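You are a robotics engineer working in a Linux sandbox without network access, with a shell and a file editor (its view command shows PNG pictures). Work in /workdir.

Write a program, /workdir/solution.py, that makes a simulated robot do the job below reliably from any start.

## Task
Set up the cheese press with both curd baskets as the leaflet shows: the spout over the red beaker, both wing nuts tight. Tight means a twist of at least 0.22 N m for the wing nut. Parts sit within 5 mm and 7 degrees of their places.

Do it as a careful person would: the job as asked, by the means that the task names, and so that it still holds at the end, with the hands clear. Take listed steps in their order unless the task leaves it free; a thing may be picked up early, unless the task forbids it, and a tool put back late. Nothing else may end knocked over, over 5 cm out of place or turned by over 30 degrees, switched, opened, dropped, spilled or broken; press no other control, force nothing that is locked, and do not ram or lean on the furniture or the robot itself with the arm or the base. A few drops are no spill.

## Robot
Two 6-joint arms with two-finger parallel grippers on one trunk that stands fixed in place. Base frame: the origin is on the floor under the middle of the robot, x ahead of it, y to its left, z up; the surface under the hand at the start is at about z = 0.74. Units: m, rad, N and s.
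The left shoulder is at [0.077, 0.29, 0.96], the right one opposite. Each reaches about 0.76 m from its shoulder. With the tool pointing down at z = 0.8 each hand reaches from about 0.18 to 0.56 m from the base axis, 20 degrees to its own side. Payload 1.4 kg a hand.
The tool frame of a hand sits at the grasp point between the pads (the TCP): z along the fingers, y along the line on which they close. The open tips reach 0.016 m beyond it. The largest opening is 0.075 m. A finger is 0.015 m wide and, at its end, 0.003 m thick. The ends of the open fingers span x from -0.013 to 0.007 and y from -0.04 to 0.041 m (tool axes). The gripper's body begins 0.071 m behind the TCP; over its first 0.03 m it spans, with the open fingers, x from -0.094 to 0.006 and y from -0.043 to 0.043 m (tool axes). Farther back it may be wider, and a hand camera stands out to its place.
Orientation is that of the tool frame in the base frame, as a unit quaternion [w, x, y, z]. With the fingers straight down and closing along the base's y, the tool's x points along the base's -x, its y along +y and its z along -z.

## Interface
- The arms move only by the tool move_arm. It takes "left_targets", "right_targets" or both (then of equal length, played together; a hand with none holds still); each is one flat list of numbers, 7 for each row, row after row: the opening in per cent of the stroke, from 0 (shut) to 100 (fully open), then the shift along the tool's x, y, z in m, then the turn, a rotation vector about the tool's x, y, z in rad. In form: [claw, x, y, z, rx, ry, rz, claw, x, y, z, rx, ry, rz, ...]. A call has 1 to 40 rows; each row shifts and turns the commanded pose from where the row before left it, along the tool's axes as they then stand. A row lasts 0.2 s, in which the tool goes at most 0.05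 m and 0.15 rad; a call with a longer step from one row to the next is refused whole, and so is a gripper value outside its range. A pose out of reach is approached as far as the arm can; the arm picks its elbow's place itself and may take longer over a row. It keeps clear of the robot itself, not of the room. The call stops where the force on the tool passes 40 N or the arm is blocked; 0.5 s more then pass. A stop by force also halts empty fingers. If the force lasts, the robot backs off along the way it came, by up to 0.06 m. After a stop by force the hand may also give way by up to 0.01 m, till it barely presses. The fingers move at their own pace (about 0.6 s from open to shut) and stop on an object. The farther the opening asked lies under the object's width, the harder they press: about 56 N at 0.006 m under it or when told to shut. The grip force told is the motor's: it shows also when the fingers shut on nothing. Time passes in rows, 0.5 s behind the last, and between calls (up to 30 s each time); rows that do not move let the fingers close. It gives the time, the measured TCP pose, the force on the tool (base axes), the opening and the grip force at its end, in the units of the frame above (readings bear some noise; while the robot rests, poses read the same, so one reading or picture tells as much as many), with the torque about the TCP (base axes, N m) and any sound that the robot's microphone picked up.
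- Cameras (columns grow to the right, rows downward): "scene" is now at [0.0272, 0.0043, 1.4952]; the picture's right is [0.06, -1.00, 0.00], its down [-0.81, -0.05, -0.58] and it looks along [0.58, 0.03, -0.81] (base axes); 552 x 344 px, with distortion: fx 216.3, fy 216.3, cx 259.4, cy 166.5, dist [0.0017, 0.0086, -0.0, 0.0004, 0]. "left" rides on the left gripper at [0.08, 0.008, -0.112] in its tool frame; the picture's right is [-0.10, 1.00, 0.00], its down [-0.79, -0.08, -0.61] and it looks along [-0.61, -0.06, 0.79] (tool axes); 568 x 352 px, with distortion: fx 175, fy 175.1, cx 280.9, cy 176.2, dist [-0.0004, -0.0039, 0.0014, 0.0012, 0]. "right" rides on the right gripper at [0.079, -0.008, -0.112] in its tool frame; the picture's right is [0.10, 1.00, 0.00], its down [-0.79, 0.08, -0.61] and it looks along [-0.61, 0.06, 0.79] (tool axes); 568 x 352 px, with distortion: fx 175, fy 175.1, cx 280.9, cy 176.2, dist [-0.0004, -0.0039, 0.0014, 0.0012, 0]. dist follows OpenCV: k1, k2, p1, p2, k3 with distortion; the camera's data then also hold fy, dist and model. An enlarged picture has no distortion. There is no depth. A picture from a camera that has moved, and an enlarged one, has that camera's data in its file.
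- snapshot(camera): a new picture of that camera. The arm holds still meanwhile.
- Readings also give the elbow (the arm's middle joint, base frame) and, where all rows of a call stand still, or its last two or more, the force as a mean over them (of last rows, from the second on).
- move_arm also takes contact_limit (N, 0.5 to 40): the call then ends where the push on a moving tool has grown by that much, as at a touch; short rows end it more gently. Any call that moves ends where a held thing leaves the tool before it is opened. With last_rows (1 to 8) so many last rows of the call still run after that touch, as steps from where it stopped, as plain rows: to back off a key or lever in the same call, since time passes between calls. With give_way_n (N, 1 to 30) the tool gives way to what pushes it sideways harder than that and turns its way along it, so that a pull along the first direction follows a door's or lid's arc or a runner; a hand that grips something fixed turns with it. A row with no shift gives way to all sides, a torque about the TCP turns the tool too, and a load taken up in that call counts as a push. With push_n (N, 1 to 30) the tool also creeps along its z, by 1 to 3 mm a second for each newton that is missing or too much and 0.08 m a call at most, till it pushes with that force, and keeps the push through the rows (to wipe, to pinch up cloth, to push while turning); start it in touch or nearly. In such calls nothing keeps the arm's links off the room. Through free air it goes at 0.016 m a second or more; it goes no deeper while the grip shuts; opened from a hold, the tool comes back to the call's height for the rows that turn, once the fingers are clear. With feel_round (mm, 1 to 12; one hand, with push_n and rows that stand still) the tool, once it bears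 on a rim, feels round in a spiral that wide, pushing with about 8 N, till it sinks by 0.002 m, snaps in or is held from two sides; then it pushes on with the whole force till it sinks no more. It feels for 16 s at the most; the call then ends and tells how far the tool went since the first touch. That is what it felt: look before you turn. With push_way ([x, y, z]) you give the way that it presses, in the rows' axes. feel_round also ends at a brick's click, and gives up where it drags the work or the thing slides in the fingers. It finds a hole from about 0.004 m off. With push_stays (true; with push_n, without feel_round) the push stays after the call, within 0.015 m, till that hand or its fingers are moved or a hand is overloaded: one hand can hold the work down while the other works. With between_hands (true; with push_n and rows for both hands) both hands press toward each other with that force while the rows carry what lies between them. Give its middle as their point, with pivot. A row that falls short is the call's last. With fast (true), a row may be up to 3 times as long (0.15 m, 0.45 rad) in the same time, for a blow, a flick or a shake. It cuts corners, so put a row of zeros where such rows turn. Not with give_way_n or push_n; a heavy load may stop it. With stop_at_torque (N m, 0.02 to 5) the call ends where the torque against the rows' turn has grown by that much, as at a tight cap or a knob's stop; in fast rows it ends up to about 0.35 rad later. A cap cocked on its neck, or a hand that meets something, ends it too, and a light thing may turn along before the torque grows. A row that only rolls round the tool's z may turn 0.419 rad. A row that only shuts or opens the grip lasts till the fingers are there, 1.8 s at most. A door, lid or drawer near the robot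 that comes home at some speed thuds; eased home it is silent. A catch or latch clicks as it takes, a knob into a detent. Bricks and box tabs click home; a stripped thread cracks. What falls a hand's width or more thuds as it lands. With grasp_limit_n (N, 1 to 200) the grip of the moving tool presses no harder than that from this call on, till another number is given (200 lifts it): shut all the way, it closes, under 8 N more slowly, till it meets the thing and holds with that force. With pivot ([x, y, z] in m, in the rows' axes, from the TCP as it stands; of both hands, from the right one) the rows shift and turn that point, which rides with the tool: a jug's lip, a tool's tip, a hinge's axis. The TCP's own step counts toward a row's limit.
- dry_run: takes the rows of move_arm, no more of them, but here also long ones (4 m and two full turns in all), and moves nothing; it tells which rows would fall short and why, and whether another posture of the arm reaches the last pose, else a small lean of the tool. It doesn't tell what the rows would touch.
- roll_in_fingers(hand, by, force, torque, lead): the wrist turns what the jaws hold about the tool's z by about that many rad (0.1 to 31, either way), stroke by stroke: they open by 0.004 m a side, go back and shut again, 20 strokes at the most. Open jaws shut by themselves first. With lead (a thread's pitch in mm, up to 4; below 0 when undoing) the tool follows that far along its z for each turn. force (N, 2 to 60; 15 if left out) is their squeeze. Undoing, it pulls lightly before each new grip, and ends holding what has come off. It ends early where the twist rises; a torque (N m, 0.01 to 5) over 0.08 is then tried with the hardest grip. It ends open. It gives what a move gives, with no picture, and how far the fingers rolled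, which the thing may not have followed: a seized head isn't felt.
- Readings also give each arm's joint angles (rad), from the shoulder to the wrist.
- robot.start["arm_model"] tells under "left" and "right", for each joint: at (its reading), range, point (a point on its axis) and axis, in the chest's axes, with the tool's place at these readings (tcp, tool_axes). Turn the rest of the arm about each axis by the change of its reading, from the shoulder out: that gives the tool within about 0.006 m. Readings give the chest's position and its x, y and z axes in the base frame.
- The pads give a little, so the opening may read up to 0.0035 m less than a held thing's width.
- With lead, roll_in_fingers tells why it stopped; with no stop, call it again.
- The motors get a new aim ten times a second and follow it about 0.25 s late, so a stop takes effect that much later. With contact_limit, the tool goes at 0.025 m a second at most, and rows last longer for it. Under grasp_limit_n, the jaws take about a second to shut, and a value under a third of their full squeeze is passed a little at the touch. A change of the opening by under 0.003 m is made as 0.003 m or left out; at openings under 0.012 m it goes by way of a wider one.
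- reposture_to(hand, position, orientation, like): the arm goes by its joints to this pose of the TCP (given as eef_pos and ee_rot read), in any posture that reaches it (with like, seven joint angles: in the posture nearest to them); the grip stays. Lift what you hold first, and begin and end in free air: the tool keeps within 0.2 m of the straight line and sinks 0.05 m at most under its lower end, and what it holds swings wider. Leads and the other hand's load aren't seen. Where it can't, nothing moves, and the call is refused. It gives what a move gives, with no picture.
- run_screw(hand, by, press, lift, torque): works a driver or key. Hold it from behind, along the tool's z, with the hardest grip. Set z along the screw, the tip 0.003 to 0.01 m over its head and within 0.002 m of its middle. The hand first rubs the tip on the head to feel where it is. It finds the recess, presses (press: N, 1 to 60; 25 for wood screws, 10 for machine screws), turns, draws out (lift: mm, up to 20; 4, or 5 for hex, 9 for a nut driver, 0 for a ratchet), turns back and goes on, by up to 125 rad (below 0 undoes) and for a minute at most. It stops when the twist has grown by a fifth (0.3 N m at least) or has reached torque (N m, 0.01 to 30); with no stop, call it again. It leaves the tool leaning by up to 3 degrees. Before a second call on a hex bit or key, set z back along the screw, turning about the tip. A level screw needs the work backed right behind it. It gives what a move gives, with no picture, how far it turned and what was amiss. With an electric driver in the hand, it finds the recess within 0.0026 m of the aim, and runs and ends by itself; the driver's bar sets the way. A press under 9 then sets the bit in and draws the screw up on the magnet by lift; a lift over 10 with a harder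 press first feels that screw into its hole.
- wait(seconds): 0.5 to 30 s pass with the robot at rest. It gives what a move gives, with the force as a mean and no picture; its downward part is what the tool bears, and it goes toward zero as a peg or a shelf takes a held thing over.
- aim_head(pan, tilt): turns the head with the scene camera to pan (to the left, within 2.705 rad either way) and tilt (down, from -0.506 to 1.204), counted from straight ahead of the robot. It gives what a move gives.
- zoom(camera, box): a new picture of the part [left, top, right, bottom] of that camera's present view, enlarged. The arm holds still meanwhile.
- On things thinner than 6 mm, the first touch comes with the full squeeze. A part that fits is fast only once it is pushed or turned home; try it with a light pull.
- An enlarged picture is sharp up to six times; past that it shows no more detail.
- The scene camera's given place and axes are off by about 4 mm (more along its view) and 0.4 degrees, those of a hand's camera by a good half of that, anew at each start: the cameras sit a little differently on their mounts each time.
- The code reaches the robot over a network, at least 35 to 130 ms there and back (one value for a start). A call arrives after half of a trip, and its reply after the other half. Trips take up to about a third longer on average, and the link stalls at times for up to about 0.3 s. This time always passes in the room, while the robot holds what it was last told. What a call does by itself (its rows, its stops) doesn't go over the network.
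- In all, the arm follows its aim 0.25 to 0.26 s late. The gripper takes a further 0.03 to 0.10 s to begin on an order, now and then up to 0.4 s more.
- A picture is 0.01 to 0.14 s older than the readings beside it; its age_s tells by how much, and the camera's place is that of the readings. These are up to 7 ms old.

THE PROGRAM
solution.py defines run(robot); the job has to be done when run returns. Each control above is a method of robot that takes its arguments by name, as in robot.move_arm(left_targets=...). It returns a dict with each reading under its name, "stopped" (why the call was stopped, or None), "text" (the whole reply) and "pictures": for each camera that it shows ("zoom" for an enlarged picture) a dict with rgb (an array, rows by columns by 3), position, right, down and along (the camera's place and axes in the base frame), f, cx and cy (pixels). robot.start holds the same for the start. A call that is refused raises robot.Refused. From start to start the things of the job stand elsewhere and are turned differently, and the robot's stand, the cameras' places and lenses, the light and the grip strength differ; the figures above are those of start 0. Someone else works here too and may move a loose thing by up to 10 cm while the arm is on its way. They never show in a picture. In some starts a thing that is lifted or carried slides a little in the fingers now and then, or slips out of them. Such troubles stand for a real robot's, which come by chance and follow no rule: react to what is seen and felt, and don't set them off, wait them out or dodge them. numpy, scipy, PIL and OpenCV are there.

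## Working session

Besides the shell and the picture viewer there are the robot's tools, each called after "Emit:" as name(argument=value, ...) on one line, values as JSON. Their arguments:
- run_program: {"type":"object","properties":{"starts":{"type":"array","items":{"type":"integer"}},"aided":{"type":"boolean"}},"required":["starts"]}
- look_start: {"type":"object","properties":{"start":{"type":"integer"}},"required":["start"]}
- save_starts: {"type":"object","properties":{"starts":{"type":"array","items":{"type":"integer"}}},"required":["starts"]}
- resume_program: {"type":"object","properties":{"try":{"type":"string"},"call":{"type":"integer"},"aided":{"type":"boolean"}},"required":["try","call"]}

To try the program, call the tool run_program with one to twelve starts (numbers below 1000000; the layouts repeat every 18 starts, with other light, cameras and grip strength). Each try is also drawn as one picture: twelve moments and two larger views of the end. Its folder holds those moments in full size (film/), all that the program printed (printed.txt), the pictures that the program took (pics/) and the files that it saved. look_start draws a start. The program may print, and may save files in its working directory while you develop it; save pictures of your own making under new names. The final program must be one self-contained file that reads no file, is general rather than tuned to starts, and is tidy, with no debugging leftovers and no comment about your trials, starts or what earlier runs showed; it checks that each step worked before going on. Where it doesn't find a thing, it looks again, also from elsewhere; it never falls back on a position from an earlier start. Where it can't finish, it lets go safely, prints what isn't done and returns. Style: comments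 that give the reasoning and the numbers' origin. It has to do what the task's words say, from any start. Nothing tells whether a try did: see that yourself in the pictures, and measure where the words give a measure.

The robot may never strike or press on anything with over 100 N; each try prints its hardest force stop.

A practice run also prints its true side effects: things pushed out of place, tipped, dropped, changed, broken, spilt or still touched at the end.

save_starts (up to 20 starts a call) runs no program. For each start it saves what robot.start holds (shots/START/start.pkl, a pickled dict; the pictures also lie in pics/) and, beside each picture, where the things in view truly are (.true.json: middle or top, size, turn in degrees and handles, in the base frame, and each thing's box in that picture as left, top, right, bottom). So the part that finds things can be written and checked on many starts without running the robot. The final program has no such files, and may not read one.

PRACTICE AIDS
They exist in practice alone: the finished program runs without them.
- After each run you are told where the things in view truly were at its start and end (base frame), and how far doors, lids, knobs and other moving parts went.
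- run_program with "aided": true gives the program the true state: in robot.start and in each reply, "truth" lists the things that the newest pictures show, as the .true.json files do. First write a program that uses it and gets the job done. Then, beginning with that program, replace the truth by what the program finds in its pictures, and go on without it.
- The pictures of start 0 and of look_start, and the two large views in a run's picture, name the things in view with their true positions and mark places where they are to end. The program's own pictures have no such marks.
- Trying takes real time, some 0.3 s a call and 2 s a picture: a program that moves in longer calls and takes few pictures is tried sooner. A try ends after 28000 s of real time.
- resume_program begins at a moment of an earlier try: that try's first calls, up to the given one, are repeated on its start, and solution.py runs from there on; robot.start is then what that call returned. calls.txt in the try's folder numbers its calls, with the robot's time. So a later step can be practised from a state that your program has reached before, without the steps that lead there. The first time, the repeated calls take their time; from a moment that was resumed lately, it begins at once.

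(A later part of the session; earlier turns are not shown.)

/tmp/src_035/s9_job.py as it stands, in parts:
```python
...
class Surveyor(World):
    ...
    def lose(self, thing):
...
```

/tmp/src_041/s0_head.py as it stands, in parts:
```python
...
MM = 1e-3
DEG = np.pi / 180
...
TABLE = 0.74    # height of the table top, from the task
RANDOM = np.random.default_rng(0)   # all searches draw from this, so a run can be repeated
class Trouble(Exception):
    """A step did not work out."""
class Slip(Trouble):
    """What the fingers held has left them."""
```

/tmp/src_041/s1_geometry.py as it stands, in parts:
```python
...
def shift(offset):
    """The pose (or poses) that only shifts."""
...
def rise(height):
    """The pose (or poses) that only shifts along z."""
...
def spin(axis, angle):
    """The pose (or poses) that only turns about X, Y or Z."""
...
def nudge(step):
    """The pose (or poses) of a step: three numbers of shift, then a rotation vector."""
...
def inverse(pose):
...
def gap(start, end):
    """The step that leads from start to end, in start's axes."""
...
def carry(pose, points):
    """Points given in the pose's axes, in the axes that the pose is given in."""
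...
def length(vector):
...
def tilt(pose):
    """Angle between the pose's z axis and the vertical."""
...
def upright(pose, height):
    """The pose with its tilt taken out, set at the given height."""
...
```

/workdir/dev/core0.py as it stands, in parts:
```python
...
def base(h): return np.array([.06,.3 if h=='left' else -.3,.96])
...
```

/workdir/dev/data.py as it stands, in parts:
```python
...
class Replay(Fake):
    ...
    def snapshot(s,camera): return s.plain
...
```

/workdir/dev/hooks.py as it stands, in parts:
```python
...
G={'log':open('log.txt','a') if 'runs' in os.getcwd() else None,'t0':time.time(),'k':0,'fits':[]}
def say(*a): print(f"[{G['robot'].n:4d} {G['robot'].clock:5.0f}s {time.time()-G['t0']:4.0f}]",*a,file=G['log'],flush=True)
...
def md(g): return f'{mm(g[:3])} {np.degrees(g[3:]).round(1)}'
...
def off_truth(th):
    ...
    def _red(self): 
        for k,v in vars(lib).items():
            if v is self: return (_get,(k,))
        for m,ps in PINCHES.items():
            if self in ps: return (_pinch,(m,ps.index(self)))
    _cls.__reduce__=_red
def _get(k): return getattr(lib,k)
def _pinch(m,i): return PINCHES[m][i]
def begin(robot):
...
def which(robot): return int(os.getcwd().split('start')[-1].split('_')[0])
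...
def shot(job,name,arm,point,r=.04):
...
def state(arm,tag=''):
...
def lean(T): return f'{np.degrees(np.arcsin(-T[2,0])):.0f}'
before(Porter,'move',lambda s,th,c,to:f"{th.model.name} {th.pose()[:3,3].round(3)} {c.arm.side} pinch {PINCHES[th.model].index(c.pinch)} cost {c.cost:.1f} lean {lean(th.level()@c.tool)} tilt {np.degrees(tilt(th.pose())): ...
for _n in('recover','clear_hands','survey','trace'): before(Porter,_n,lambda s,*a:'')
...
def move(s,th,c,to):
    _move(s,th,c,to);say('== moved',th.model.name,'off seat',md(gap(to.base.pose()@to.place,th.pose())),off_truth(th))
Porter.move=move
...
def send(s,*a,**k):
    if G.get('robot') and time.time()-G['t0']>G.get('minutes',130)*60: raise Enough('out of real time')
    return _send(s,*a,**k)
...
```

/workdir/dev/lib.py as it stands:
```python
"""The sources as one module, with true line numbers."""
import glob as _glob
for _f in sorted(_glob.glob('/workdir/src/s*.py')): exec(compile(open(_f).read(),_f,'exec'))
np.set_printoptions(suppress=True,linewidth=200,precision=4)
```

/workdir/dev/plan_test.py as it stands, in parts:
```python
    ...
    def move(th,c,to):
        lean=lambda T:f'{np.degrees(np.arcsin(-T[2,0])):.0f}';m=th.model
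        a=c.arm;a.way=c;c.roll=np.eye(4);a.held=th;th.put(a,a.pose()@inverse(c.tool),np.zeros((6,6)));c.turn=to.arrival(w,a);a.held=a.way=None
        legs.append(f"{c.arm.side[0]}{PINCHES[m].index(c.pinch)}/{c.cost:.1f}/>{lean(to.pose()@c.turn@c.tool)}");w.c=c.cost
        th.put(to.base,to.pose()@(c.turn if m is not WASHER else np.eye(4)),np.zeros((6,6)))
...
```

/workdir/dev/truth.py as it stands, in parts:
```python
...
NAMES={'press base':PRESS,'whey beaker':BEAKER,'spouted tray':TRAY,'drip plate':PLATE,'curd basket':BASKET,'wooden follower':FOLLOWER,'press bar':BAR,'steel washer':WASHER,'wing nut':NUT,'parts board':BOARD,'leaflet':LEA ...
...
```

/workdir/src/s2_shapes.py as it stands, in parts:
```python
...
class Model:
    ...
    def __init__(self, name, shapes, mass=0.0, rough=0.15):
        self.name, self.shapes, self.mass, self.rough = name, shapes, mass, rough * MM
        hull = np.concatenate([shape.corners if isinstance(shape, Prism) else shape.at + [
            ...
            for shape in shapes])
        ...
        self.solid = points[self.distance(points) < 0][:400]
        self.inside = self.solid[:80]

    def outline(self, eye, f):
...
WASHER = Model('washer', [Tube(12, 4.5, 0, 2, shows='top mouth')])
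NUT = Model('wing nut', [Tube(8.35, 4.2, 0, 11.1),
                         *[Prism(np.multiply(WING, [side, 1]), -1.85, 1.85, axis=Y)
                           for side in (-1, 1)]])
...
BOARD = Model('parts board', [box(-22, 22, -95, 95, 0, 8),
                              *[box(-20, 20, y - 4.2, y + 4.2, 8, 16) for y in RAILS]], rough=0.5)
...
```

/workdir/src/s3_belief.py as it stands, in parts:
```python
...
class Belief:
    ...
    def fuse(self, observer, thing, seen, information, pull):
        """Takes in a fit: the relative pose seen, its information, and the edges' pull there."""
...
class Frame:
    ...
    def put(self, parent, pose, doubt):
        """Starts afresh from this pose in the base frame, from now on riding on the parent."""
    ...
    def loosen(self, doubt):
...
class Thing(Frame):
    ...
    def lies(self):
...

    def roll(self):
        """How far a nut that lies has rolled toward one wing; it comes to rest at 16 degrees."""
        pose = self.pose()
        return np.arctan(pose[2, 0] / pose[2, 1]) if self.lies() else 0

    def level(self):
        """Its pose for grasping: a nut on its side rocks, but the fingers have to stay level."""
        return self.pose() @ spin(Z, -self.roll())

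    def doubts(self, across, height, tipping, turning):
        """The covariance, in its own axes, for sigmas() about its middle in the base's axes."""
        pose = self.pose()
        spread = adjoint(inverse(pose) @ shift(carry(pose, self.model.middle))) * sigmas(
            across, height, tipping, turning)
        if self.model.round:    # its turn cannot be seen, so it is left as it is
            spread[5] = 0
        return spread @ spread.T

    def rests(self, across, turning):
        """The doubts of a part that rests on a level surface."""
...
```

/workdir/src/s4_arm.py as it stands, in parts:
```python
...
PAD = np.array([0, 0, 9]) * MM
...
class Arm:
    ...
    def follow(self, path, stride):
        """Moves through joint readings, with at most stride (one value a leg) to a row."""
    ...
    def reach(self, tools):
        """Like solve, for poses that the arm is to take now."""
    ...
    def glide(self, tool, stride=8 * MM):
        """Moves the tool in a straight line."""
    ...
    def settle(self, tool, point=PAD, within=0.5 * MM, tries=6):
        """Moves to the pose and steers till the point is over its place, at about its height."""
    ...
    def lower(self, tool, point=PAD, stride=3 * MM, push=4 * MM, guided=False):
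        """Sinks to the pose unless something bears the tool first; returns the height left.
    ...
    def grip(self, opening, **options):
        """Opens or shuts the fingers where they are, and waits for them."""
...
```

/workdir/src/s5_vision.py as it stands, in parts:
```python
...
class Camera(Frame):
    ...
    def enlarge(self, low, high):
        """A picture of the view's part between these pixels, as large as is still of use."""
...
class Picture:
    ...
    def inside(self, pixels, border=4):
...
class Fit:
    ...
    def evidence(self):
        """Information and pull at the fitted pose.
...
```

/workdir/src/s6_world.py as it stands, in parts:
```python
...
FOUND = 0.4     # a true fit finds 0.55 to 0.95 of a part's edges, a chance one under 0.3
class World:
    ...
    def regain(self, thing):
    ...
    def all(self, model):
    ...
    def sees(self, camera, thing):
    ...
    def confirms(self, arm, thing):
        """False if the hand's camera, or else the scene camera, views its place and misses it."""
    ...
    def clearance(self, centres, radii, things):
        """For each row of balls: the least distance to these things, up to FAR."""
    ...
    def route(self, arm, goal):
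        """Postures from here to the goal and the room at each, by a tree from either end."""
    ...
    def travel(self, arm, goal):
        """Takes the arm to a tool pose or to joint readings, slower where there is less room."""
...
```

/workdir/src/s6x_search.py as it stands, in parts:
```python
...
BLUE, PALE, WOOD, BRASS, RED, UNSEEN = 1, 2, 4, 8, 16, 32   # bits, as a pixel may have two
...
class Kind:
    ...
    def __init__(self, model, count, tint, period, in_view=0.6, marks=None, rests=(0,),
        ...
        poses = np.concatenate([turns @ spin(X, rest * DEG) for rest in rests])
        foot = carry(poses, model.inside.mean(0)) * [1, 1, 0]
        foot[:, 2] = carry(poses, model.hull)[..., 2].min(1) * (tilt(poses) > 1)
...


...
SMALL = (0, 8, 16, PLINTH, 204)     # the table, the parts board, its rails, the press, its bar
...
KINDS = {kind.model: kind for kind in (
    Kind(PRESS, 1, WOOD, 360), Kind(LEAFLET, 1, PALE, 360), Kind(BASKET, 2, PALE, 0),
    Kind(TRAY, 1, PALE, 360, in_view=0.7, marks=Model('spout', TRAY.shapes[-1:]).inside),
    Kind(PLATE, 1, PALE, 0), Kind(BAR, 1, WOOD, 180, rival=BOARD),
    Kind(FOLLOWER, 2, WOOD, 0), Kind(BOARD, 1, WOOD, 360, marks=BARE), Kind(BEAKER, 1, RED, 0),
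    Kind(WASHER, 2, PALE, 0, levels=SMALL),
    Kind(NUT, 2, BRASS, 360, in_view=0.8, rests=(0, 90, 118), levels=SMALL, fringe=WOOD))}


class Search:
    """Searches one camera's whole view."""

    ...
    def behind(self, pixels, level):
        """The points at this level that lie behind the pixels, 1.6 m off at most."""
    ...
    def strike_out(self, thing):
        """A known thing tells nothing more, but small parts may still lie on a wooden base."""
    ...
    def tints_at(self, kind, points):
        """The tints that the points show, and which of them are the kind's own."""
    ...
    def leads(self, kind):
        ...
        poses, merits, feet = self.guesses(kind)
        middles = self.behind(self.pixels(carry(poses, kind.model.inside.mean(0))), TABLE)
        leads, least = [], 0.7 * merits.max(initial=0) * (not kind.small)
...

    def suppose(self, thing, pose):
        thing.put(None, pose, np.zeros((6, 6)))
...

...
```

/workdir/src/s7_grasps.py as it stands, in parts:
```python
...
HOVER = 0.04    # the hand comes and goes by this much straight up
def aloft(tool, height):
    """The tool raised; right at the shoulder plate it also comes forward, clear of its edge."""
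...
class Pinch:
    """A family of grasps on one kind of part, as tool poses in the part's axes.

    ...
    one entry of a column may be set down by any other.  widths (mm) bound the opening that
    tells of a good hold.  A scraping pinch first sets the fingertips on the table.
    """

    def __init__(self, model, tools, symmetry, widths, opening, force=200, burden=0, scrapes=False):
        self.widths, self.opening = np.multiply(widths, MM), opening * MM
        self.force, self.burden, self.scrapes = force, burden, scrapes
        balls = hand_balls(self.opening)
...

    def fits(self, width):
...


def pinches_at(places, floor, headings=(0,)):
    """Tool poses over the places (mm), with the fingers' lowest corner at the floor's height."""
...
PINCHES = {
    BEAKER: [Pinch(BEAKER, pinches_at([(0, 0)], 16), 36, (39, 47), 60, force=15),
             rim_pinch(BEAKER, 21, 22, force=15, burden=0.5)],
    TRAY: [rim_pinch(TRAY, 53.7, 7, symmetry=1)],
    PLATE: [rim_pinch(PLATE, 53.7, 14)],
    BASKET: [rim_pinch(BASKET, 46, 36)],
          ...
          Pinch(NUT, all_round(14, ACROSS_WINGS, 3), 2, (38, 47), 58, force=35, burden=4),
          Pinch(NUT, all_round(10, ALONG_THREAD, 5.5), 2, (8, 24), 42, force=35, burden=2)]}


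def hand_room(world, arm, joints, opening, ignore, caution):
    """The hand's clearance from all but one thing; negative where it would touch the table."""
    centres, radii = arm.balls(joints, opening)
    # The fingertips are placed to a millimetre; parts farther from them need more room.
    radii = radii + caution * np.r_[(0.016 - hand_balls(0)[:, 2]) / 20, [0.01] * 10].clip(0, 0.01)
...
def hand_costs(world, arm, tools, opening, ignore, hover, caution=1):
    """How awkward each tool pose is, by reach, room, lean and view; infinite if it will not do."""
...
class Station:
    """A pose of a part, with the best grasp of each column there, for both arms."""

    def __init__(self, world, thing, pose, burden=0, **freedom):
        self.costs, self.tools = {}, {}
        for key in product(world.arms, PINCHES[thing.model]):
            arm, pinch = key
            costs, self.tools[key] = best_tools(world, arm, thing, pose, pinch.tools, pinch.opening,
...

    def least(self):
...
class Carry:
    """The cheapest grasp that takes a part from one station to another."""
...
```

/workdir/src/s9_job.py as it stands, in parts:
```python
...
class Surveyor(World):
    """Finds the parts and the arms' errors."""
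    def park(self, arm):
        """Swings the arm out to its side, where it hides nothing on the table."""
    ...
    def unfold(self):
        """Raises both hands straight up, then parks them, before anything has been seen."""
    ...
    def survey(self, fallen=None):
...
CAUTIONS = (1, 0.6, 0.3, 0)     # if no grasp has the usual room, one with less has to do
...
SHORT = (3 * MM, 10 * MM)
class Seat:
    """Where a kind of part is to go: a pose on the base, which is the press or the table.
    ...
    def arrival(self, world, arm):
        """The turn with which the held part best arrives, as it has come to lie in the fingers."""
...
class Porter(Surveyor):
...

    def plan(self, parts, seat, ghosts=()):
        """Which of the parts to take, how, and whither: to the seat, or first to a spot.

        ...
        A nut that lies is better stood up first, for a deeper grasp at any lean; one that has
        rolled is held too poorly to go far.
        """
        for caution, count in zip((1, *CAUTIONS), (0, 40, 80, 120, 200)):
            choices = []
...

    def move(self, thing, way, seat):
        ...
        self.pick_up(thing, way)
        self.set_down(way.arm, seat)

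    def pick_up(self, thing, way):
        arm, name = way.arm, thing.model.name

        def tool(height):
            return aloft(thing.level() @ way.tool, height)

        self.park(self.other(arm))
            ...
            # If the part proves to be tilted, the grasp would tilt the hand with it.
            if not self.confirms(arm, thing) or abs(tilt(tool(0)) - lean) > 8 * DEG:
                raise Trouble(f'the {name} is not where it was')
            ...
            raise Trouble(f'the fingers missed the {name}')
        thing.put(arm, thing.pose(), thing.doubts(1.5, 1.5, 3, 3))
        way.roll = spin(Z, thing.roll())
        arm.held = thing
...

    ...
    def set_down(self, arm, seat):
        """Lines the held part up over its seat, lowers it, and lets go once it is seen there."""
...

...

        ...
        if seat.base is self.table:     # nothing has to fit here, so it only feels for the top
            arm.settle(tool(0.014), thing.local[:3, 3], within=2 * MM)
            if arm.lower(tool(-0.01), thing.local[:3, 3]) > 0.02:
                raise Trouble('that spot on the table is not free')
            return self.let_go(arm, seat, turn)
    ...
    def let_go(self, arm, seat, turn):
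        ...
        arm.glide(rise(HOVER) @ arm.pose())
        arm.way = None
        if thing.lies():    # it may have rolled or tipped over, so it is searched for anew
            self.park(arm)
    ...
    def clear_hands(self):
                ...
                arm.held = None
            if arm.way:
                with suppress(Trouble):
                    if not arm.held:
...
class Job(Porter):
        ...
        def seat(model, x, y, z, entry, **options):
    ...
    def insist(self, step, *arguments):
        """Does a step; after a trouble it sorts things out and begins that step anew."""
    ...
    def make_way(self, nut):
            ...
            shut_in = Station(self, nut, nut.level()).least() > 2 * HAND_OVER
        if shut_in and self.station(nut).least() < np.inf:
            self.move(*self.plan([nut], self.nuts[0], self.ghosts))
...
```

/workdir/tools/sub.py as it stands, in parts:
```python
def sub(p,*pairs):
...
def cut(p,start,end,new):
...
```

```bash
cd /workdir && sed -n 30,217p src/s5_vision.py; cat dev/data.py
```

```text
    def pixels(self, points):
        """Where points of the base frame lie in the plain view; those behind it lie far off."""
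        local = carry(inverse(self.pose()), points)
        return self.f * local[..., :2] / local[..., 2:].clip(0.01) + self.centre

    def enlarge(self, low, high):
        """A picture of the view's part between these pixels, as large as is still of use."""
        least = 1 / 4 if self.arm else 1 / 6
        low, high = np.clip([low, high], 0, self.size)
        half = self.size * np.clip(((high - low) / self.size).max(), least, 1) / 2
        middle = np.clip((low + high) / 2, half, self.size - half)
        corners = [int(round(value)) for value in (*(middle - half), *(middle + half))]
        for _ in range(3):
            data = self.robot.zoom(camera=self.name, box=corners)['pictures']['zoom']
            if not self.arm:
                break
            before = self.pose()
            self.arm.stand_at(self.bias @ camera_pose(data) @ inverse(self.mount))
            # A picture is older than the place that it tells, so the arm has to be at rest.
            if length(gap(before, self.pose())[:3]) < 0.6 * MM:
                break
            self.arm.read(self.robot.wait(seconds=0.5))
        return Picture(self, data['rgb'], data['f'], (data['cx'], data['cy']))

    def panorama(self, zoom):
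        """The whole view as one picture, put together from zoom by zoom enlarged ones."""
        f, centre, step = zoom * self.f, zoom * self.centre, self.size / zoom
        rgb = np.zeros((*zoom * self.size[::-1], 3), np.uint8)
        for corner in np.array(list(np.ndindex(zoom, zoom))) * step:
            tile = self.enlarge(corner - 2, corner + step + 2)
            scale = f / tile.f
            warp = np.column_stack([np.eye(2) * scale, centre - tile.centre * scale])
            cv2.warpAffine(tile.rgb, warp, rgb.shape[1::-1], rgb, borderMode=cv2.BORDER_TRANSPARENT)
        return Picture(self, rgb, f, centre)


class Picture:
    """An undistorted picture, with the edge measures that fitting needs."""

    def __init__(self, camera, rgb, f, centre):
        self.camera, self.rgb, self.f, self.centre = camera, rgb, f, np.array(centre)
        self.size = np.array(rgb.shape[1::-1])
        self.smooth = cv2.GaussianBlur(rgb.astype(np.float32), (0, 0), 0.8)
        self.pyramid = []

    def slope(self, *order):
        return cv2.Sobel(self.smooth, -1, *order, scale=1 / 8)

    @cached_property
    def knee(self):
        """An edge counts half where its slope is three times the picture's usual one."""
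        return max(3, 3 * np.median(length(self.slope(1, 0)[::4, ::4])))

    def project(self, points):
        """Pixels of points that are given in the camera's axes."""
        return self.f * points[..., :2] / points[..., 2:].clip(0.01) + self.centre

    def inside(self, pixels, border=4):
        return np.all((pixels > border) & (pixels < self.size - 1 - border), -1)

    def strength(self, slope):
        return slope ** 2 / (slope ** 2 + self.knee ** 2)

    def edge_map(self, level):
        """For each direction: the strongest edge across it within 2 ** level pixels or so."""
        if not self.pyramid:
            dx, dy = self.slope(1, 0), self.slope(0, 1)
            xx, xy, yy = (np.einsum('...i,...i->...', a, b) for a, b in ((dx, dx), (dx, dy),
                                                                          (dy, dy)))
            power = self.strength(np.sqrt(xx + yy))
            normal = np.arctan2(2 * xy, xx - yy) / 2
            self.pyramid.append(np.stack([
                power * np.cos(normal - np.float32(k * np.pi / DIRECTIONS)) ** 6
                for k in range(DIRECTIONS)], -1))
        while len(self.pyramid) <= level:
            self.pyramid.append(cv2.dilate(self.pyramid[-1], np.ones((3, 3)))[::2, ::2].copy())
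        return cv2.GaussianBlur(self.pyramid[level], (3, 3), 0)

    def nearest_edges(self, pixels, normals, reach):
        """How far along each normal the best edge lies, and how strong it is."""
        steps = np.arange(-reach - 1, reach + 1.1, 0.5)
        profile = 0
        for aside in (-1.5, 0, 1.5):
            grid = ((pixels + aside * normals[:, ::-1] * [1, -1])[:, None]
                    + steps[:, None] * normals[:, None]).astype(np.float32)
            profile = profile + cv2.remap(self.smooth, grid, None, cv2.INTER_LINEAR,
                                          borderMode=cv2.BORDER_REPLICATE) / 3
        slope = length(profile[:, 2:] - profile[:, :-2])
        before, here, after, steps = slope[:, :-2], slope[:, 1:-1], slope[:, 2:], steps[2:-2]
        peaks = (here >= before) & (here > after)
        merit = peaks * np.sqrt(here.clip(0, 8 * self.knee)) * np.exp(-(steps / reach) ** 2)
        best = np.arange(len(pixels)), merit.argmax(1)
        curve = np.minimum(before[best] - 2 * here[best] + after[best], -1e-6)
        offset = steps[best[1]] + (0.25 * (before[best] - after[best]) / curve).clip(-0.5, 0.5)
        return offset, self.strength(here[best]) * peaks[best]


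class Fit:
    """Fits a model's visible edge points to a picture, near an expected pose."""

    def __init__(self, picture, expected, doubt, outline, rough):
        self.picture, self.expected = picture, expected
        self.doubt = doubt + np.eye(6) * 1e-12
        self.prior = np.linalg.inv(self.doubt)
        self.points, self.tangents, self.edges = outline
        self.distance = np.median(carry(expected, self.points)[:, 2])
        # The edges' places are good to under a pixel, the model only to its roughness.
        self.blur = np.hypot(0.6, rough * picture.f / self.distance)
        trials = [self.refine(pose) for pose in self.rough_poses()]
        _, self.score, self.pose = max(trials, key=lambda trial: trial[0])

    def linearise(self, pose):
        """The points' pixels, the edges' normals, and the pixels' change for a small step."""
        local = carry(pose, self.points)
        pixels = self.picture.project(local)
        slope = np.concatenate([np.broadcast_to(np.eye(2), (len(local), 2, 2)),
                                -local[:, :2, None] / local[:, 2:, None]], 2)
        slope = (slope * (self.picture.f / local[:, 2:, None])) @ pose[:3, :3]
        along = (slope @ self.tangents[..., None])[..., 0]
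        normals = along[:, ::-1] * [-1, 1] / (length(along)[:, None] + 1e-9)
        return pixels, normals, np.concatenate([slope, np.cross(self.points[:, None], slope)], 2)

    def rough_poses(self):
        """Draws poses from the doubt and narrows them down on ever finer edge maps."""
        pixels, normals, moves = (part[::len(self.points) // 120 + 1]
                                  for part in self.linearise(self.expected))
        across = np.einsum('ni,nij->nj', normals, moves)
        stiffness = across.T @ across / len(across)
        direction = np.round(np.arctan2(normals[:, 1], normals[:, 0]) * DIRECTIONS / np.pi)
        spread = np.sqrt(np.trace(stiffness @ self.doubt))
        steps = np.zeros((1, 6))
        scatter = 2 * self.doubt
        for level in range(int(np.clip(np.log2(spread / 3 + 1e-9), 0, 4)), -1, -1):
            fresh = RANDOM.normal(size=(1500, 6)) @ np.linalg.cholesky(scatter).T
            steps = np.concatenate([steps, steps[np.arange(1500) % len(steps)] + fresh])
            strengths = self.picture.edge_map(level)
            at = np.rint((pixels + np.einsum('nij,kj->kni', moves, steps, optimize=True))
                         / 2 ** level).astype(int).clip(0, np.array(strengths.shape[1::-1]) - 1)
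            merit = strengths[at[..., 1], at[..., 0], direction.astype(int) % DIRECTIONS].mean(1)
            ranked = steps[np.argsort(self.penalty(steps) - merit)[:300]]
            kept = []
            while len(ranked) and len(kept) < (12 if level else 5):
                kept.append(ranked[0])
                apart = ranked - ranked[0]
                ranked = ranked[((apart @ stiffness) * apart).sum(1) > (1.5 * 2 ** level) ** 2]
            steps = np.array(kept)
            scatter = np.linalg.inv(self.prior / 2 + stiffness / (0.8 * 2 ** level) ** 2)
        return self.expected @ nudge(np.concatenate([steps, np.zeros((1, 6))]))

    def penalty(self, steps):
        """A pose five standard deviations off has to match a twentieth of its edges better."""
        return 0.002 * ((steps @ self.prior) * steps).sum(-1)

    def residuals(self, pose, reach):
        pixels, normals, moves = self.linearise(pose)
        offset, strength = self.picture.nearest_edges(pixels, normals, reach)
        return np.einsum('ni,nij->nj', normals, moves), offset, strength

    def refine(self, pose):
        for reach in (5, 4, 3, 3):
            jacobian, offset, strength = self.residuals(pose, reach)
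            so_far, step = gap(self.expected, pose), np.zeros(6)
            for _ in range(4):
                miss = (offset - jacobian @ step) / (self.blur * reach / 3)
                weighted = jacobian.T * (strength / (1 + miss ** 2) ** 1.5)
                step = np.linalg.solve(weighted @ jacobian + self.prior,
                                       weighted @ offset - self.prior @ so_far)
            pose = pose @ nudge(step)
        score = np.mean(strength * np.exp(-0.5 * ((offset - jacobian @ step) / self.blur) ** 2))
        return score - self.penalty(gap(self.expected, pose)), score, pose

    def evidence(self):
        """Information and pull at the fitted pose.

        Each edge as a whole may lie off by the blur, and no fit is trusted below 0.1 mm and
        0.1 degrees; without that, hundreds of points would claim far too much.
        """
        jacobian, offset, strength = self.residuals(self.pose, 3)
        weight = strength / (1 + (offset / self.blur) ** 2) ** 1.5 / 0.6 ** 2
        both = np.column_stack([jacobian, offset])
        member = self.edges == np.unique(self.edges)[:, None]
        sums = member @ (both * weight[:, None])
        normal = (both.T * weight) @ both - sums.T / (member @ weight + 2 / self.blur ** 2) @ sums
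        floor = np.diag(sigmas(0.1, 0.1, 0.1, 0.1) ** 2)
        capped = np.linalg.solve(np.eye(6) + normal[:6, :6] @ floor, normal[:6])
        return capped[:, :6], capped[:, 6]


from truth import *
class Replay(Fake):
    """Scene zooms cut from the stored 3x tiles."""
        d=s.d=pickle.load(open(path,'rb'));s.start=d['start'];s.plain=d['plain'];p=s.plain['pictures']['scene'];s.f=p['f'];s.c=np.array([p['cx'],p['cy']])
        s.tiles=[(cv2.imdecode(t['rgb'],1),t['f'],np.array([t['cx'],t['cy']])) for b,t in d['tiles']];s.n=0
    def snapshot(s,camera): return s.plain
    def zoom(s,camera,box):
        s.n+=1;k=552/(box[2]-box[0]);f=s.f*k;c=(s.c+.5-box[:2])*k-.5;out=np.zeros((344,552,3),np.uint8)
        for im,tf,tc in s.tiles:
            M=np.c_[np.eye(2)*f/tf,c-tc*f/tf];w=cv2.warpAffine(im,M,(552,344),flags=cv2.INTER_LINEAR,borderMode=cv2.BORDER_REPLICATE);m=cv2.warpAffine(np.ones(im.shape[:2],np.uint8),M,(552,344),flags=cv2.INTER_NEAREST)>0;out[m]=w[m]
        return {'pictures':{'zoom':dict(s.plain['pictures']['scene'],rgb=out,f=f,cx=c[0],cy=c[1])}}
def load(path):
    r=Replay(path);w=Job(r)
    for a,q in zip(w.arms,r.d['joints']): a.joints=q
    return r,w
PATHS=sorted(glob.glob('/workdir/runs/02[89]_start*/data.pkl'))

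class RunReplay(Replay):
    """The first panorama of a run."""
    def __init__(s,run):
        d=f'/workdir/runs/{run}/pics/';i=int(run.split('start')[1].split('_')[0]);s.start=pickle.load(open(f'/workdir/shots/{i%18}/start.pkl','rb'))
        def pic(n):
            j=json.load(open(n[:-3]+'json'));j['rgb']=cv2.imread(n)[...,::-1].copy();return j
        p=pic(d+'002_scene.png');s.plain={'pictures':{'scene':p}};s.f=p['f'];s.c=np.array([p['cx'],p['cy']]);s.n=0
        z=[pic(n) for n in sorted(glob.glob(d+'*_zoom.png'))[1:10]]
        s.all=[(t['rgb'],t['f'],np.array([t['cx'],t['cy']])) for t in z];s.tiles=s.all
        s.d={'joints':[parked(type('A',(),{'sign':k})) for k in(1,-1)],'truth':layout(i)}
def load_run(run):
    r=RunReplay(run);w=Job(r)
    for a,q in zip(w.arms,r.d['joints']): a.joints=q
    return r,w
PALETTE=np.zeros((64,3),np.uint8);PALETTE[[1,2,4,8,16,32,6,12]]=[(160,60,0),(230,230,230),(60,140,220),(0,255,255),(0,0,255),(60,60,60),(200,200,255),(0,200,120)]
```

```bash
cd /workdir && cat > /tmp/e.py <<'E'
import sys;sys.path.insert(0,'/workdir/tools')
from sub import *
sub('s2_shapes.py',("""        self.inside = self.solid[:80]
""","""        self.inside, self.core = self.solid[:80], self.solid.mean(0)
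"""))
cut('s3_belief.py',"    def roll(self):","    def doubts(",'''    def roll(self):
        """How far a nut that lies has rolled toward one wing; it comes to rest at 16 degrees.

        One that has rolled much farther leans on something, and is taken as it is.
        """
        pose = self.pose()
        roll = np.arctan(pose[2, 0] / pose[2, 1]) if self.lies() else 0
        return roll if abs(roll) < 28 * DEG else 0

    def level(self, rough=False):
        """Its pose for grasping: a nut on its side rocks, but the fingers have to stay level.

        For a rough grasp only its place counts, and it is taken as if it stood upright there.
        """
        if rough:
            return shift(carry(self.pose(), self.model.core) - self.model.core)
        return self.pose() @ spin(Z, -self.roll())

''')
sub('s7_grasps.py',
("""    tells of a good hold.  A scraping pinch first sets the fingertips on the table.
""","""    tells of a good hold.  A scraping pinch first sets the fingertips on the table.  A rough one
    leaves it to chance how the part comes to lie in the fingers.
"""),
("""    def __init__(self, model, tools, symmetry, widths, opening, force=200, burden=0, scrapes=False):
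""","""    def __init__(self, model, tools, symmetry, widths, opening, force=200, burden=0, scrapes=False,
                 rough=False):
"""),
("self.force, self.burden, self.scrapes = force, burden, scrapes","self.force, self.burden, self.scrapes, self.rough = force, burden, scrapes or rough, rough"),
("""42, force=35, burden=2)]}
""","""42, force=35, burden=2)]}
# For a small part that none of these reaches: from any side, and if need be with less overlap.
ROUGH = {model: [Pinch(model, pinches_at({(-aside, 0), (aside, 0)}, model.core[2] / MM - depth), 24,
                       (2, 47), opening, force=35, burden=aside / 2 + 7 - depth, rough=True)
                 for aside, depth in product((0, 6), (7, 4, 1.5))]
         for model, opening in ((NUT, 58), (WASHER, 38))}
"""),
("""    def __init__(self, world, thing, pose, burden=0, **freedom):
        self.costs, self.tools = {}, {}
        for key in product(world.arms, PINCHES[thing.model]):
""","""    def __init__(self, world, thing, pose, burden=0, pinches=PINCHES, **freedom):
        self.costs, self.tools = {}, {}
        for key in product(world.arms, pinches[thing.model]):
"""))
sub('s6x_search.py',
("foot = carry(poses, model.inside.mean(0)) * [1, 1, 0]","foot = carry(poses, model.core) * [1, 1, 0]"),
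("carry(poses, kind.model.inside.mean(0))","carry(poses, kind.model.core)"),
("""levels=SMALL, fringe=WOOD))}
""","""levels=SMALL, fringe=WOOD))}
# Any turn lies about 12 degrees from the nearest of these.
TUMBLES = nudge(np.pad(Rotation.from_quat(RANDOM.normal(size=(1000, 4))).as_rotvec(),
                       ((0, 0), (3, 0))))
"""))
cut('s6x_search.py',"    def suppose(self, thing, pose):",None,'''    def tumbles(self, kind, near):
        """The likeliest poses near this one for a small part that leans on something."""
        model, poses = kind.model, []
        floor, pixel = carry(near, model.hull)[:, 2].min(), self.pixels(carry(near, model.core))
        grid = np.array(list(product(range(-3, 4), range(-3, 4), [0]))) * 2.5 * MM
        for turn in TUMBLES[::6 if model.round else 1] @ shift(-model.core):
            places = grid + self.behind(pixel, floor - carry(turn, model.hull)[:, 2].min())
            merits = self.merits(kind, turn, places)
            poses.append((merits.max(), shift(places[merits.argmax()]) @ turn))
        return [pose for _, pose in sorted(poses, key=lambda entry: -entry[0])[:25]]

    def suppose(self, thing, pose, askew):
        thing.put(None, pose, np.zeros((6, 6)))
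        thing.loosen(thing.doubts(3, 5, 10, 10) if askew else
                     thing.rests(KINDS[thing.model].spacing / MM + 1, 9))

    def trial(self, thing, picture, pose, askew=False):
        """Fits the thing near the pose.  Returns the fit's worth, whether it is proof, and more."""
        kind = KINDS[thing.model]
        self.suppose(thing, pose, askew)
        fit = self.world.fit(picture, thing)
        if not fit:
            return 0, False, pose, askew, None
        seen = self.camera.pose() @ fit.pose
        score = fit.score - 0.08 * askew    # with more freedom, more edges match by chance
        worth = score + self.merits(kind, seen, np.zeros((1, 3)))[0]
        tints, own = self.tints_at(kind, carry(seen, kind.marks))
        # True finds reach 1.35 to 1.95 in edges and tints together, others 1.15.
        return worth, (score > FOUND + 0.1 and worth > 1.2 and own.mean() > 0.5
                       and np.mean(tints != UNSEEN) > kind.in_view), pose, askew, fit

    def find(self, thing):
        """Puts a missing thing into the world if it is found; else returns where it might be."""
        world, kind, trials, pictures = self.world, KINDS[thing.model], [], []
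        leads = self.leads(kind)
        for poses in leads:
            pixels = self.camera.pixels(carry(poses[0], kind.model.hull * 1.3))
            pictures.append(self.camera.enlarge(pixels.min(0) - 4, pixels.max(0) + 4))
            rivals = [self.trial(rival, pictures[-1], poses[0] @ spin(Z, turn * DEG))[0]
                      for rival in world.missing if rival.model is kind.rival
                      for turn in (90, 270)]
            trials += [trial for trial in (self.trial(thing, pictures[-1], pose) for pose in poses)
                       if trial[0] > max(rivals, default=0)]
            if kind.small and any(proved and worth > 1.4 for worth, proved, *_ in trials):
                break
        else:
            if kind.small and self.camera.arm:  # only a hand is near enough to tell any tilt
                trials += [self.trial(thing, picture, pose, True)
                           for poses, picture in zip(leads[:2], pictures)
                           for pose in self.tumbles(kind, poses[0])]
        _, proved, pose, askew, fit = max(trials, key=lambda trial: trial[0], default=[False] * 5)
        if not proved:
            return [poses[0, :3, 3] for poses in leads]
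        self.suppose(thing, pose, askew)
        thing.loosen(thing.rests(30, 30))
        world.belief.fuse(self.camera, thing, fit.pose, *fit.evidence())
        world.regain(thing)
        self.strike_out(thing)
        return []
''')
sub('s9_job.py',
("""    def plan(self, parts, seat, ghosts=()):
""",'''    def rough_way(self, thing):
        """A rough grasp on a small part, if it has clearly more room than any proper one.

        It is also tried now and then where proper ones keep failing.
        """
        if thing.model not in ROUGH or thing.parent is self.press:
            return None
        stuck = self.troubles > 2 and RANDOM.random() < 0.4
        for caution, less in zip(CAUTIONS, (*CAUTIONS[1:], 0)):
            if not stuck and Station(self, thing, thing.level(), caution=less).least() < np.inf:
                return None
            station = Station(self, thing, thing.level(rough=True), 0, ROUGH, caution=caution)
            if station.least() < np.inf:
                return Carry(station, station)
        return None

    def plan(self, parts, seat, ghosts=()):
'''),
("""        rolled is held too poorly to go far.
        \"\"\"
""","""        rolled is held too poorly to go far.  A rough grasp only serves to put the part away.
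        \"\"\"
        ways = [self.rough_way(thing) for thing in parts]
        if all(ways):
            return parts[0], ways[0], None
        parts = [thing for thing, way in zip(parts, ways) if not way]
"""),
("""        self.set_down(way.arm, seat)

""","""        if seat:
            self.set_down(way.arm, seat)
        else:
            self.put_away(way.arm)

"""),
("""        arm, name = way.arm, thing.model.name

        def tool(height):
            return aloft(thing.level() @ way.tool, height)
""","""        arm, name, rough = way.arm, thing.model.name, way.pinch.rough

        def tool(height):
            return aloft(thing.level(rough) @ way.tool, height)
"""),
("if not self.confirms(arm, thing) or abs(","if not (self.confirms(arm, thing) or rough) or abs("),
("""        thing.put(arm, thing.pose(), thing.doubts(1.5, 1.5, 3, 3))
""","""        thing.put(arm, thing.level(rough) if rough else thing.pose(), thing.doubts(1.5, 1.5, 3, 3))
"""),
("""            arm.settle(tool(0.014), thing.local[:3, 3], within=2 * MM)
            if arm.lower(tool(-0.01), thing.local[:3, 3]) > 0.02:
""","""            arm.settle(tool(0.02), thing.local[:3, 3], within=2 * MM)
            # If spot after spot seems taken, it is the part that hangs lower than was thought.
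            if arm.lower(tool(-0.01), thing.local[:3, 3]) > 0.025 + 4 * MM * self.troubles:
"""),
("if shut_in and self.station(nut).least() < np.inf:","if shut_in and (self.station(nut).least() < np.inf or self.rough_way(nut)):"),
)
cut('s9_job.py',"        arm.way = None\n        if thing.lies():","            if arm.way:\n",'''        restless, arm.way = thing.lies() or arm.way.pinch.rough, None
        if restless or not any([self.sees(camera, thing) for camera in (arm.camera, self.scene)]):
            if seat.base is not self.table:
                raise Trouble(f'the {thing.model.name} is not seen where it was let go')
            self.park(arm)      # it may have rolled or tipped over, so it is searched for anew
            self.lose(thing)
            self.survey(thing)

    def put_away(self, arm):
        """Sets the held part down on the table, where there is room to take it up again.

        It is set down as it is seen in the fingers; failing that, as it was taken.
        """
        thing, way = arm.held, arm.way
        seen = not way.pinch.rough and way.pinch.fits(arm.width) and self.sees(arm.camera, thing)
        spots = self.spots(thing, 200)
        poses = np.array([spot.pose() for spot in spots])
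        room = self.clearance(poses[:, None, :3, 3] + [0, 0, 0.08], 0.04,
                              [other for other in self.things if other is not thing])
        for grasp in [way.roll @ inverse(thing.local)] * seen + [way.tool]:
            tools = rise(SHORT[-1]) @ poses @ way.pinch.turns[:2] @ grasp
            costs = hand_costs(self, arm, tools, way.pinch.opening, thing, HOVER).min(0)
            if costs.min() < np.inf:
                break
        thing.local = inverse(grasp) @ way.roll
        self.set_down(arm, spots[np.argmin(costs + [spot.burden for spot in spots] - 60 * room)])

    def clear_hands(self):
        """Gets both hands empty and parked, from wherever a trouble has left them."""
        for arm in self.arms:
            # A part that has shifted in the fingers is kept, unless it may be a rod that they hold.
            at_press = self.clearance(carry(arm.pose(), PAD)[None], 0, [self.press]) < 12 * MM
            if arm.held and not arm.way.pinch.fits(arm.width) and (arm.width < 2 * MM or at_press):
                arm.held.put(None, arm.held.pose(), np.zeros((6, 6)))
                self.lose(arm.held)
                arm.held = None
''')
sub('dev/hooks.py',("pinch {PINCHES[th.model].index(c.pinch)} cost","pinch {(PINCHES[th.model]+ROUGH.get(th.model,[])).index(c.pinch)}{'R'*c.pinch.rough} cost"),
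("lean {lean(th.level()@c.tool)}","lean {lean(th.level(c.pinch.rough)@c.tool)}"),
(""" to {to.base.model.name} {to.pose()[:3,3].round(3)} tilt {np.degrees(tilt(to.pose())):.0f}")""",""" to "+(f"{to.base.model.name} {to.pose()[:3,3].round(3)} tilt {np.degrees(tilt(to.pose())):.0f}" if to else 'AWAY'))"""),
("md(gap(to.base.pose()@to.place,th.pose())),off_truth(th))","md(gap(to.base.pose()@to.place,th.pose())) if to else '',off_truth(th))"),
("""            if self in ps: return (_pinch,(m,ps.index(self)))""","""            ps=ps+ROUGH.get(m,[])
            if self in ps: return (_pinch,(m,ps.index(self)))"""),
("return PINCHES[m][i]","return (PINCHES[m]+ROUGH.get(m,[]))[i]"))
sub('dev/plan_test.py',("        lean=lambda T","""        if to is None:
            a=c.arm;a.way=c;c.roll=np.eye(4);a.held=th;th.put(a,a.pose()@inverse(c.tool),np.zeros((6,6)));got=[]
            w.set_down=lambda arm,seat:got.append(seat);w.put_away(a);to=got[0];T=to.arrival(w,a);a.held=a.way=None
            legs.append(f'{a.side[0]}R{ROUGH[th.model].index(c.pinch)}/{c.cost:.1f}>{to.pose()[:2,3].round(2)}');th.put(None,to.pose(),np.zeros((6,6)));return
        lean=lambda T"""))
E
python /tmp/e.py && cd dev && time python plan_test.py 10 && grep -n "things\[1:\]\|self.press\b" ../src/s9_job.py | head -5
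```

```text
10 ASIDE:lR0/10.2>[0.12 0.59] win:r1/3.5/>52+r0/1.3/>40 sw r110 sw l110 15s
42:                doubt = self.belief.doubt(arm.camera, self.press).diagonal()
43:                seen = self.outline(arm.camera, self.press)[1]
49:            choices = self.viewpoints(arm, carry(self.press.pose(), [0, 0, 0.08]), 0.32,
53:                views += self.sees(arm.camera, self.press)
122:        grid = grid[self.clearance(grid[:, None], 0, self.things[1:]) > 0.01]
real	0m15.206s
user	0m23.685s
sys	0m0.270s
```

```bash
cd /workdir && cat > dev/x_drop.py <<'E'
"""Practice only: lets parts go in awkward places, to exercise the recovery code."""
from hooks import *
R=np.random.default_rng()
class Skip(BaseException): pass
_visit=Surveyor.visit
def visit(s,*a,**k):
    G['visits']=G.get('visits',0)+1
    if G['visits']>9: raise Skip('too many visits')
    return _visit(s,*a,**k)
Surveyor.visit=visit
def release(job,arm):
    arm.grip(min(.075,arm.way.pinch.opening+.008));arm.glide(rise(.02)@arm.pose());arm.grip(0)
def truth_of(job,th):
    r=G['robot'].snapshot(camera='scene');ts=[t for t in r.get('truth',[]) if NAMES.get(t['name']) is th.model]
    c=th.pose()[:3,3];return [(t['centre'],t['tilt'],t['yaw']) for t in sorted(ts,key=lambda t:length(c-t['centre']))]
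def test(job,th,drop):
    """drop(way) leaves the part somewhere; then it has to be brought to a free spot, upright."""
    G['visits']=0;G['troubles']=0;state={'n':0}
    def step():
        if not state['n']:
            if not drop(): state['n']=-1;return
            state['n']=1;say('DROPPED',th.model.name,th.pose()[:3,3].round(3));raise Slip('test')
        if state['n']==1: state['n']=2;say('LANDED',th.model.name,truth_of(job,th)[:1],'est tilt %.0f'%np.degrees(tilt(th.pose())))
        for _ in range(4):
            spots=[s for s in job.spots(th,60) if tilt(s.pose())<1]
            seat=min(spots,key=lambda s:abs(s.burden-.5)+s.station(job,th,1).least()) if th.model is not NUT else next(s for s in spots if s.station(job,th,1).least()<3)
            t,way,to=job.plan([th],seat);job.move(t,way,to)
            if to is seat: return
        raise Trouble('not stood up')
    try:
        job.insist(step);say('RESULT',th.model.name,'SKIPPED' if state['n']<0 else 'OK','troubles',G['troubles'],truth_of(job,th)[:1])
    except (Trouble,Skip,Enough) as e:
        if 'real time' in str(e): raise
        say('RESULT',th.model.name,'FAIL',e,truth_of(job,th));G['visits']=0
        with suppress(Trouble,Skip): job.clear_hands()
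        shot(job,f'{job.robot.n}',job.arms[0],th.pose()[:3,3],.12)
        if th in job.things: job.lose(th)
        job.missing.remove(th);job.suspect=None
def large(job):
    G['most']=5;done=[]
    for seat in [job.seats[k] for k in R.permutation(8)]:
        parts=[p for p in job.all(seat.model) if p not in done]
        if not parts: continue
        th=parts[0];done.append(th);fake=Seat(seat.model,job.press,seat.place,seat.entry/MM,rods=seat.rods)
        def drop():
            t,way,to=job.plan([th],fake);job.suspect=th;job.pick_up(th,way);arm=way.arm
            tool=rise(to.entry+.022)@to.pose()@to.arrival(job,arm)@way.roll@inverse(th.local)
            path,room=job.route(arm,arm.reach(tool));k=max(1,int(len(path)*R.uniform(.1,.9)));arm.lead[:]=0
            arm.follow(path[:k],np.clip(.8*room[:k],8*MM,30*MM));release(job,arm);return True
        test(job,th,drop)
def small(job):
    G['most']=6
    for k in range(8):
        model=WASHER if k in(2,5) else NUT
        if not job.all(model): continue
        th=job.all(model)[R.integers(len(job.all(model)))];board=job.all(BOARD)[0];kind=['board','plinth','board','slab','board','board','peg','slab'][k]
        def place():
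            sx=R.choice([-1,1])
            if kind=='board': return carry(board.pose(),[sx*R.uniform(.022,.029),R.uniform(-.085,0),.008])
            if kind=='plinth': return carry(job.press.pose(),[sx*R.uniform(.112,.122),R.uniform(-.11,.06),.022])
            if kind=='peg': return carry(job.press.pose(),[sx*R.uniform(.06,.075),R.uniform(-.08,.06),.022])
            return np.array([R.uniform(.176,.188),R.uniform(-.2,.2),TABLE])
        def drop():
            for _ in range(4):
                spot=min(job.spots(th,30),key=lambda s:tilt(s.pose())+s.burden);t,way,to=job.plan([th],spot)
                if to: break
                job.move(t,way,to)
            job.suspect=th;job.pick_up(th,way);arm=way.arm
            tools=shift([place() for _ in range(30)])[:,None]@rise(.012)@pinches_at([(0,0)],4,range(0,360,30)).reshape(-1,4,4)
            tools=tools.reshape(-1,4,4);costs=hand_costs(job,arm,tools,way.pinch.opening+.008,th,HOVER)+R.uniform(0,2,len(tools))
            if costs.min()==np.inf: job.put_away(arm);return False
            tool=tools[costs.argmin()];job.travel(arm,aloft(tool,HOVER));arm.settle(tool,within=1.5*MM);say('PLACE',kind);release(job,arm);return True
        test(job,th,drop)
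def go(robot,mode):
    G['minutes']=80
    try:
        job=Job(begin(robot));job.unfold();job.insist(job.get_ready);mode(job)
    except Enough as e: say('ENOUGH',e)
    except BaseException: say(traceback.format_exc());raise
E
cat > solution.py <<'E'
import sys;sys.path.insert(0,'/workdir/dev')
from x_drop import *
def run(robot):
    go(robot,large if which(robot)%2 else small)
E
cd dev && python -c "import x_drop" && cd ..
```

```text
(no output)
```

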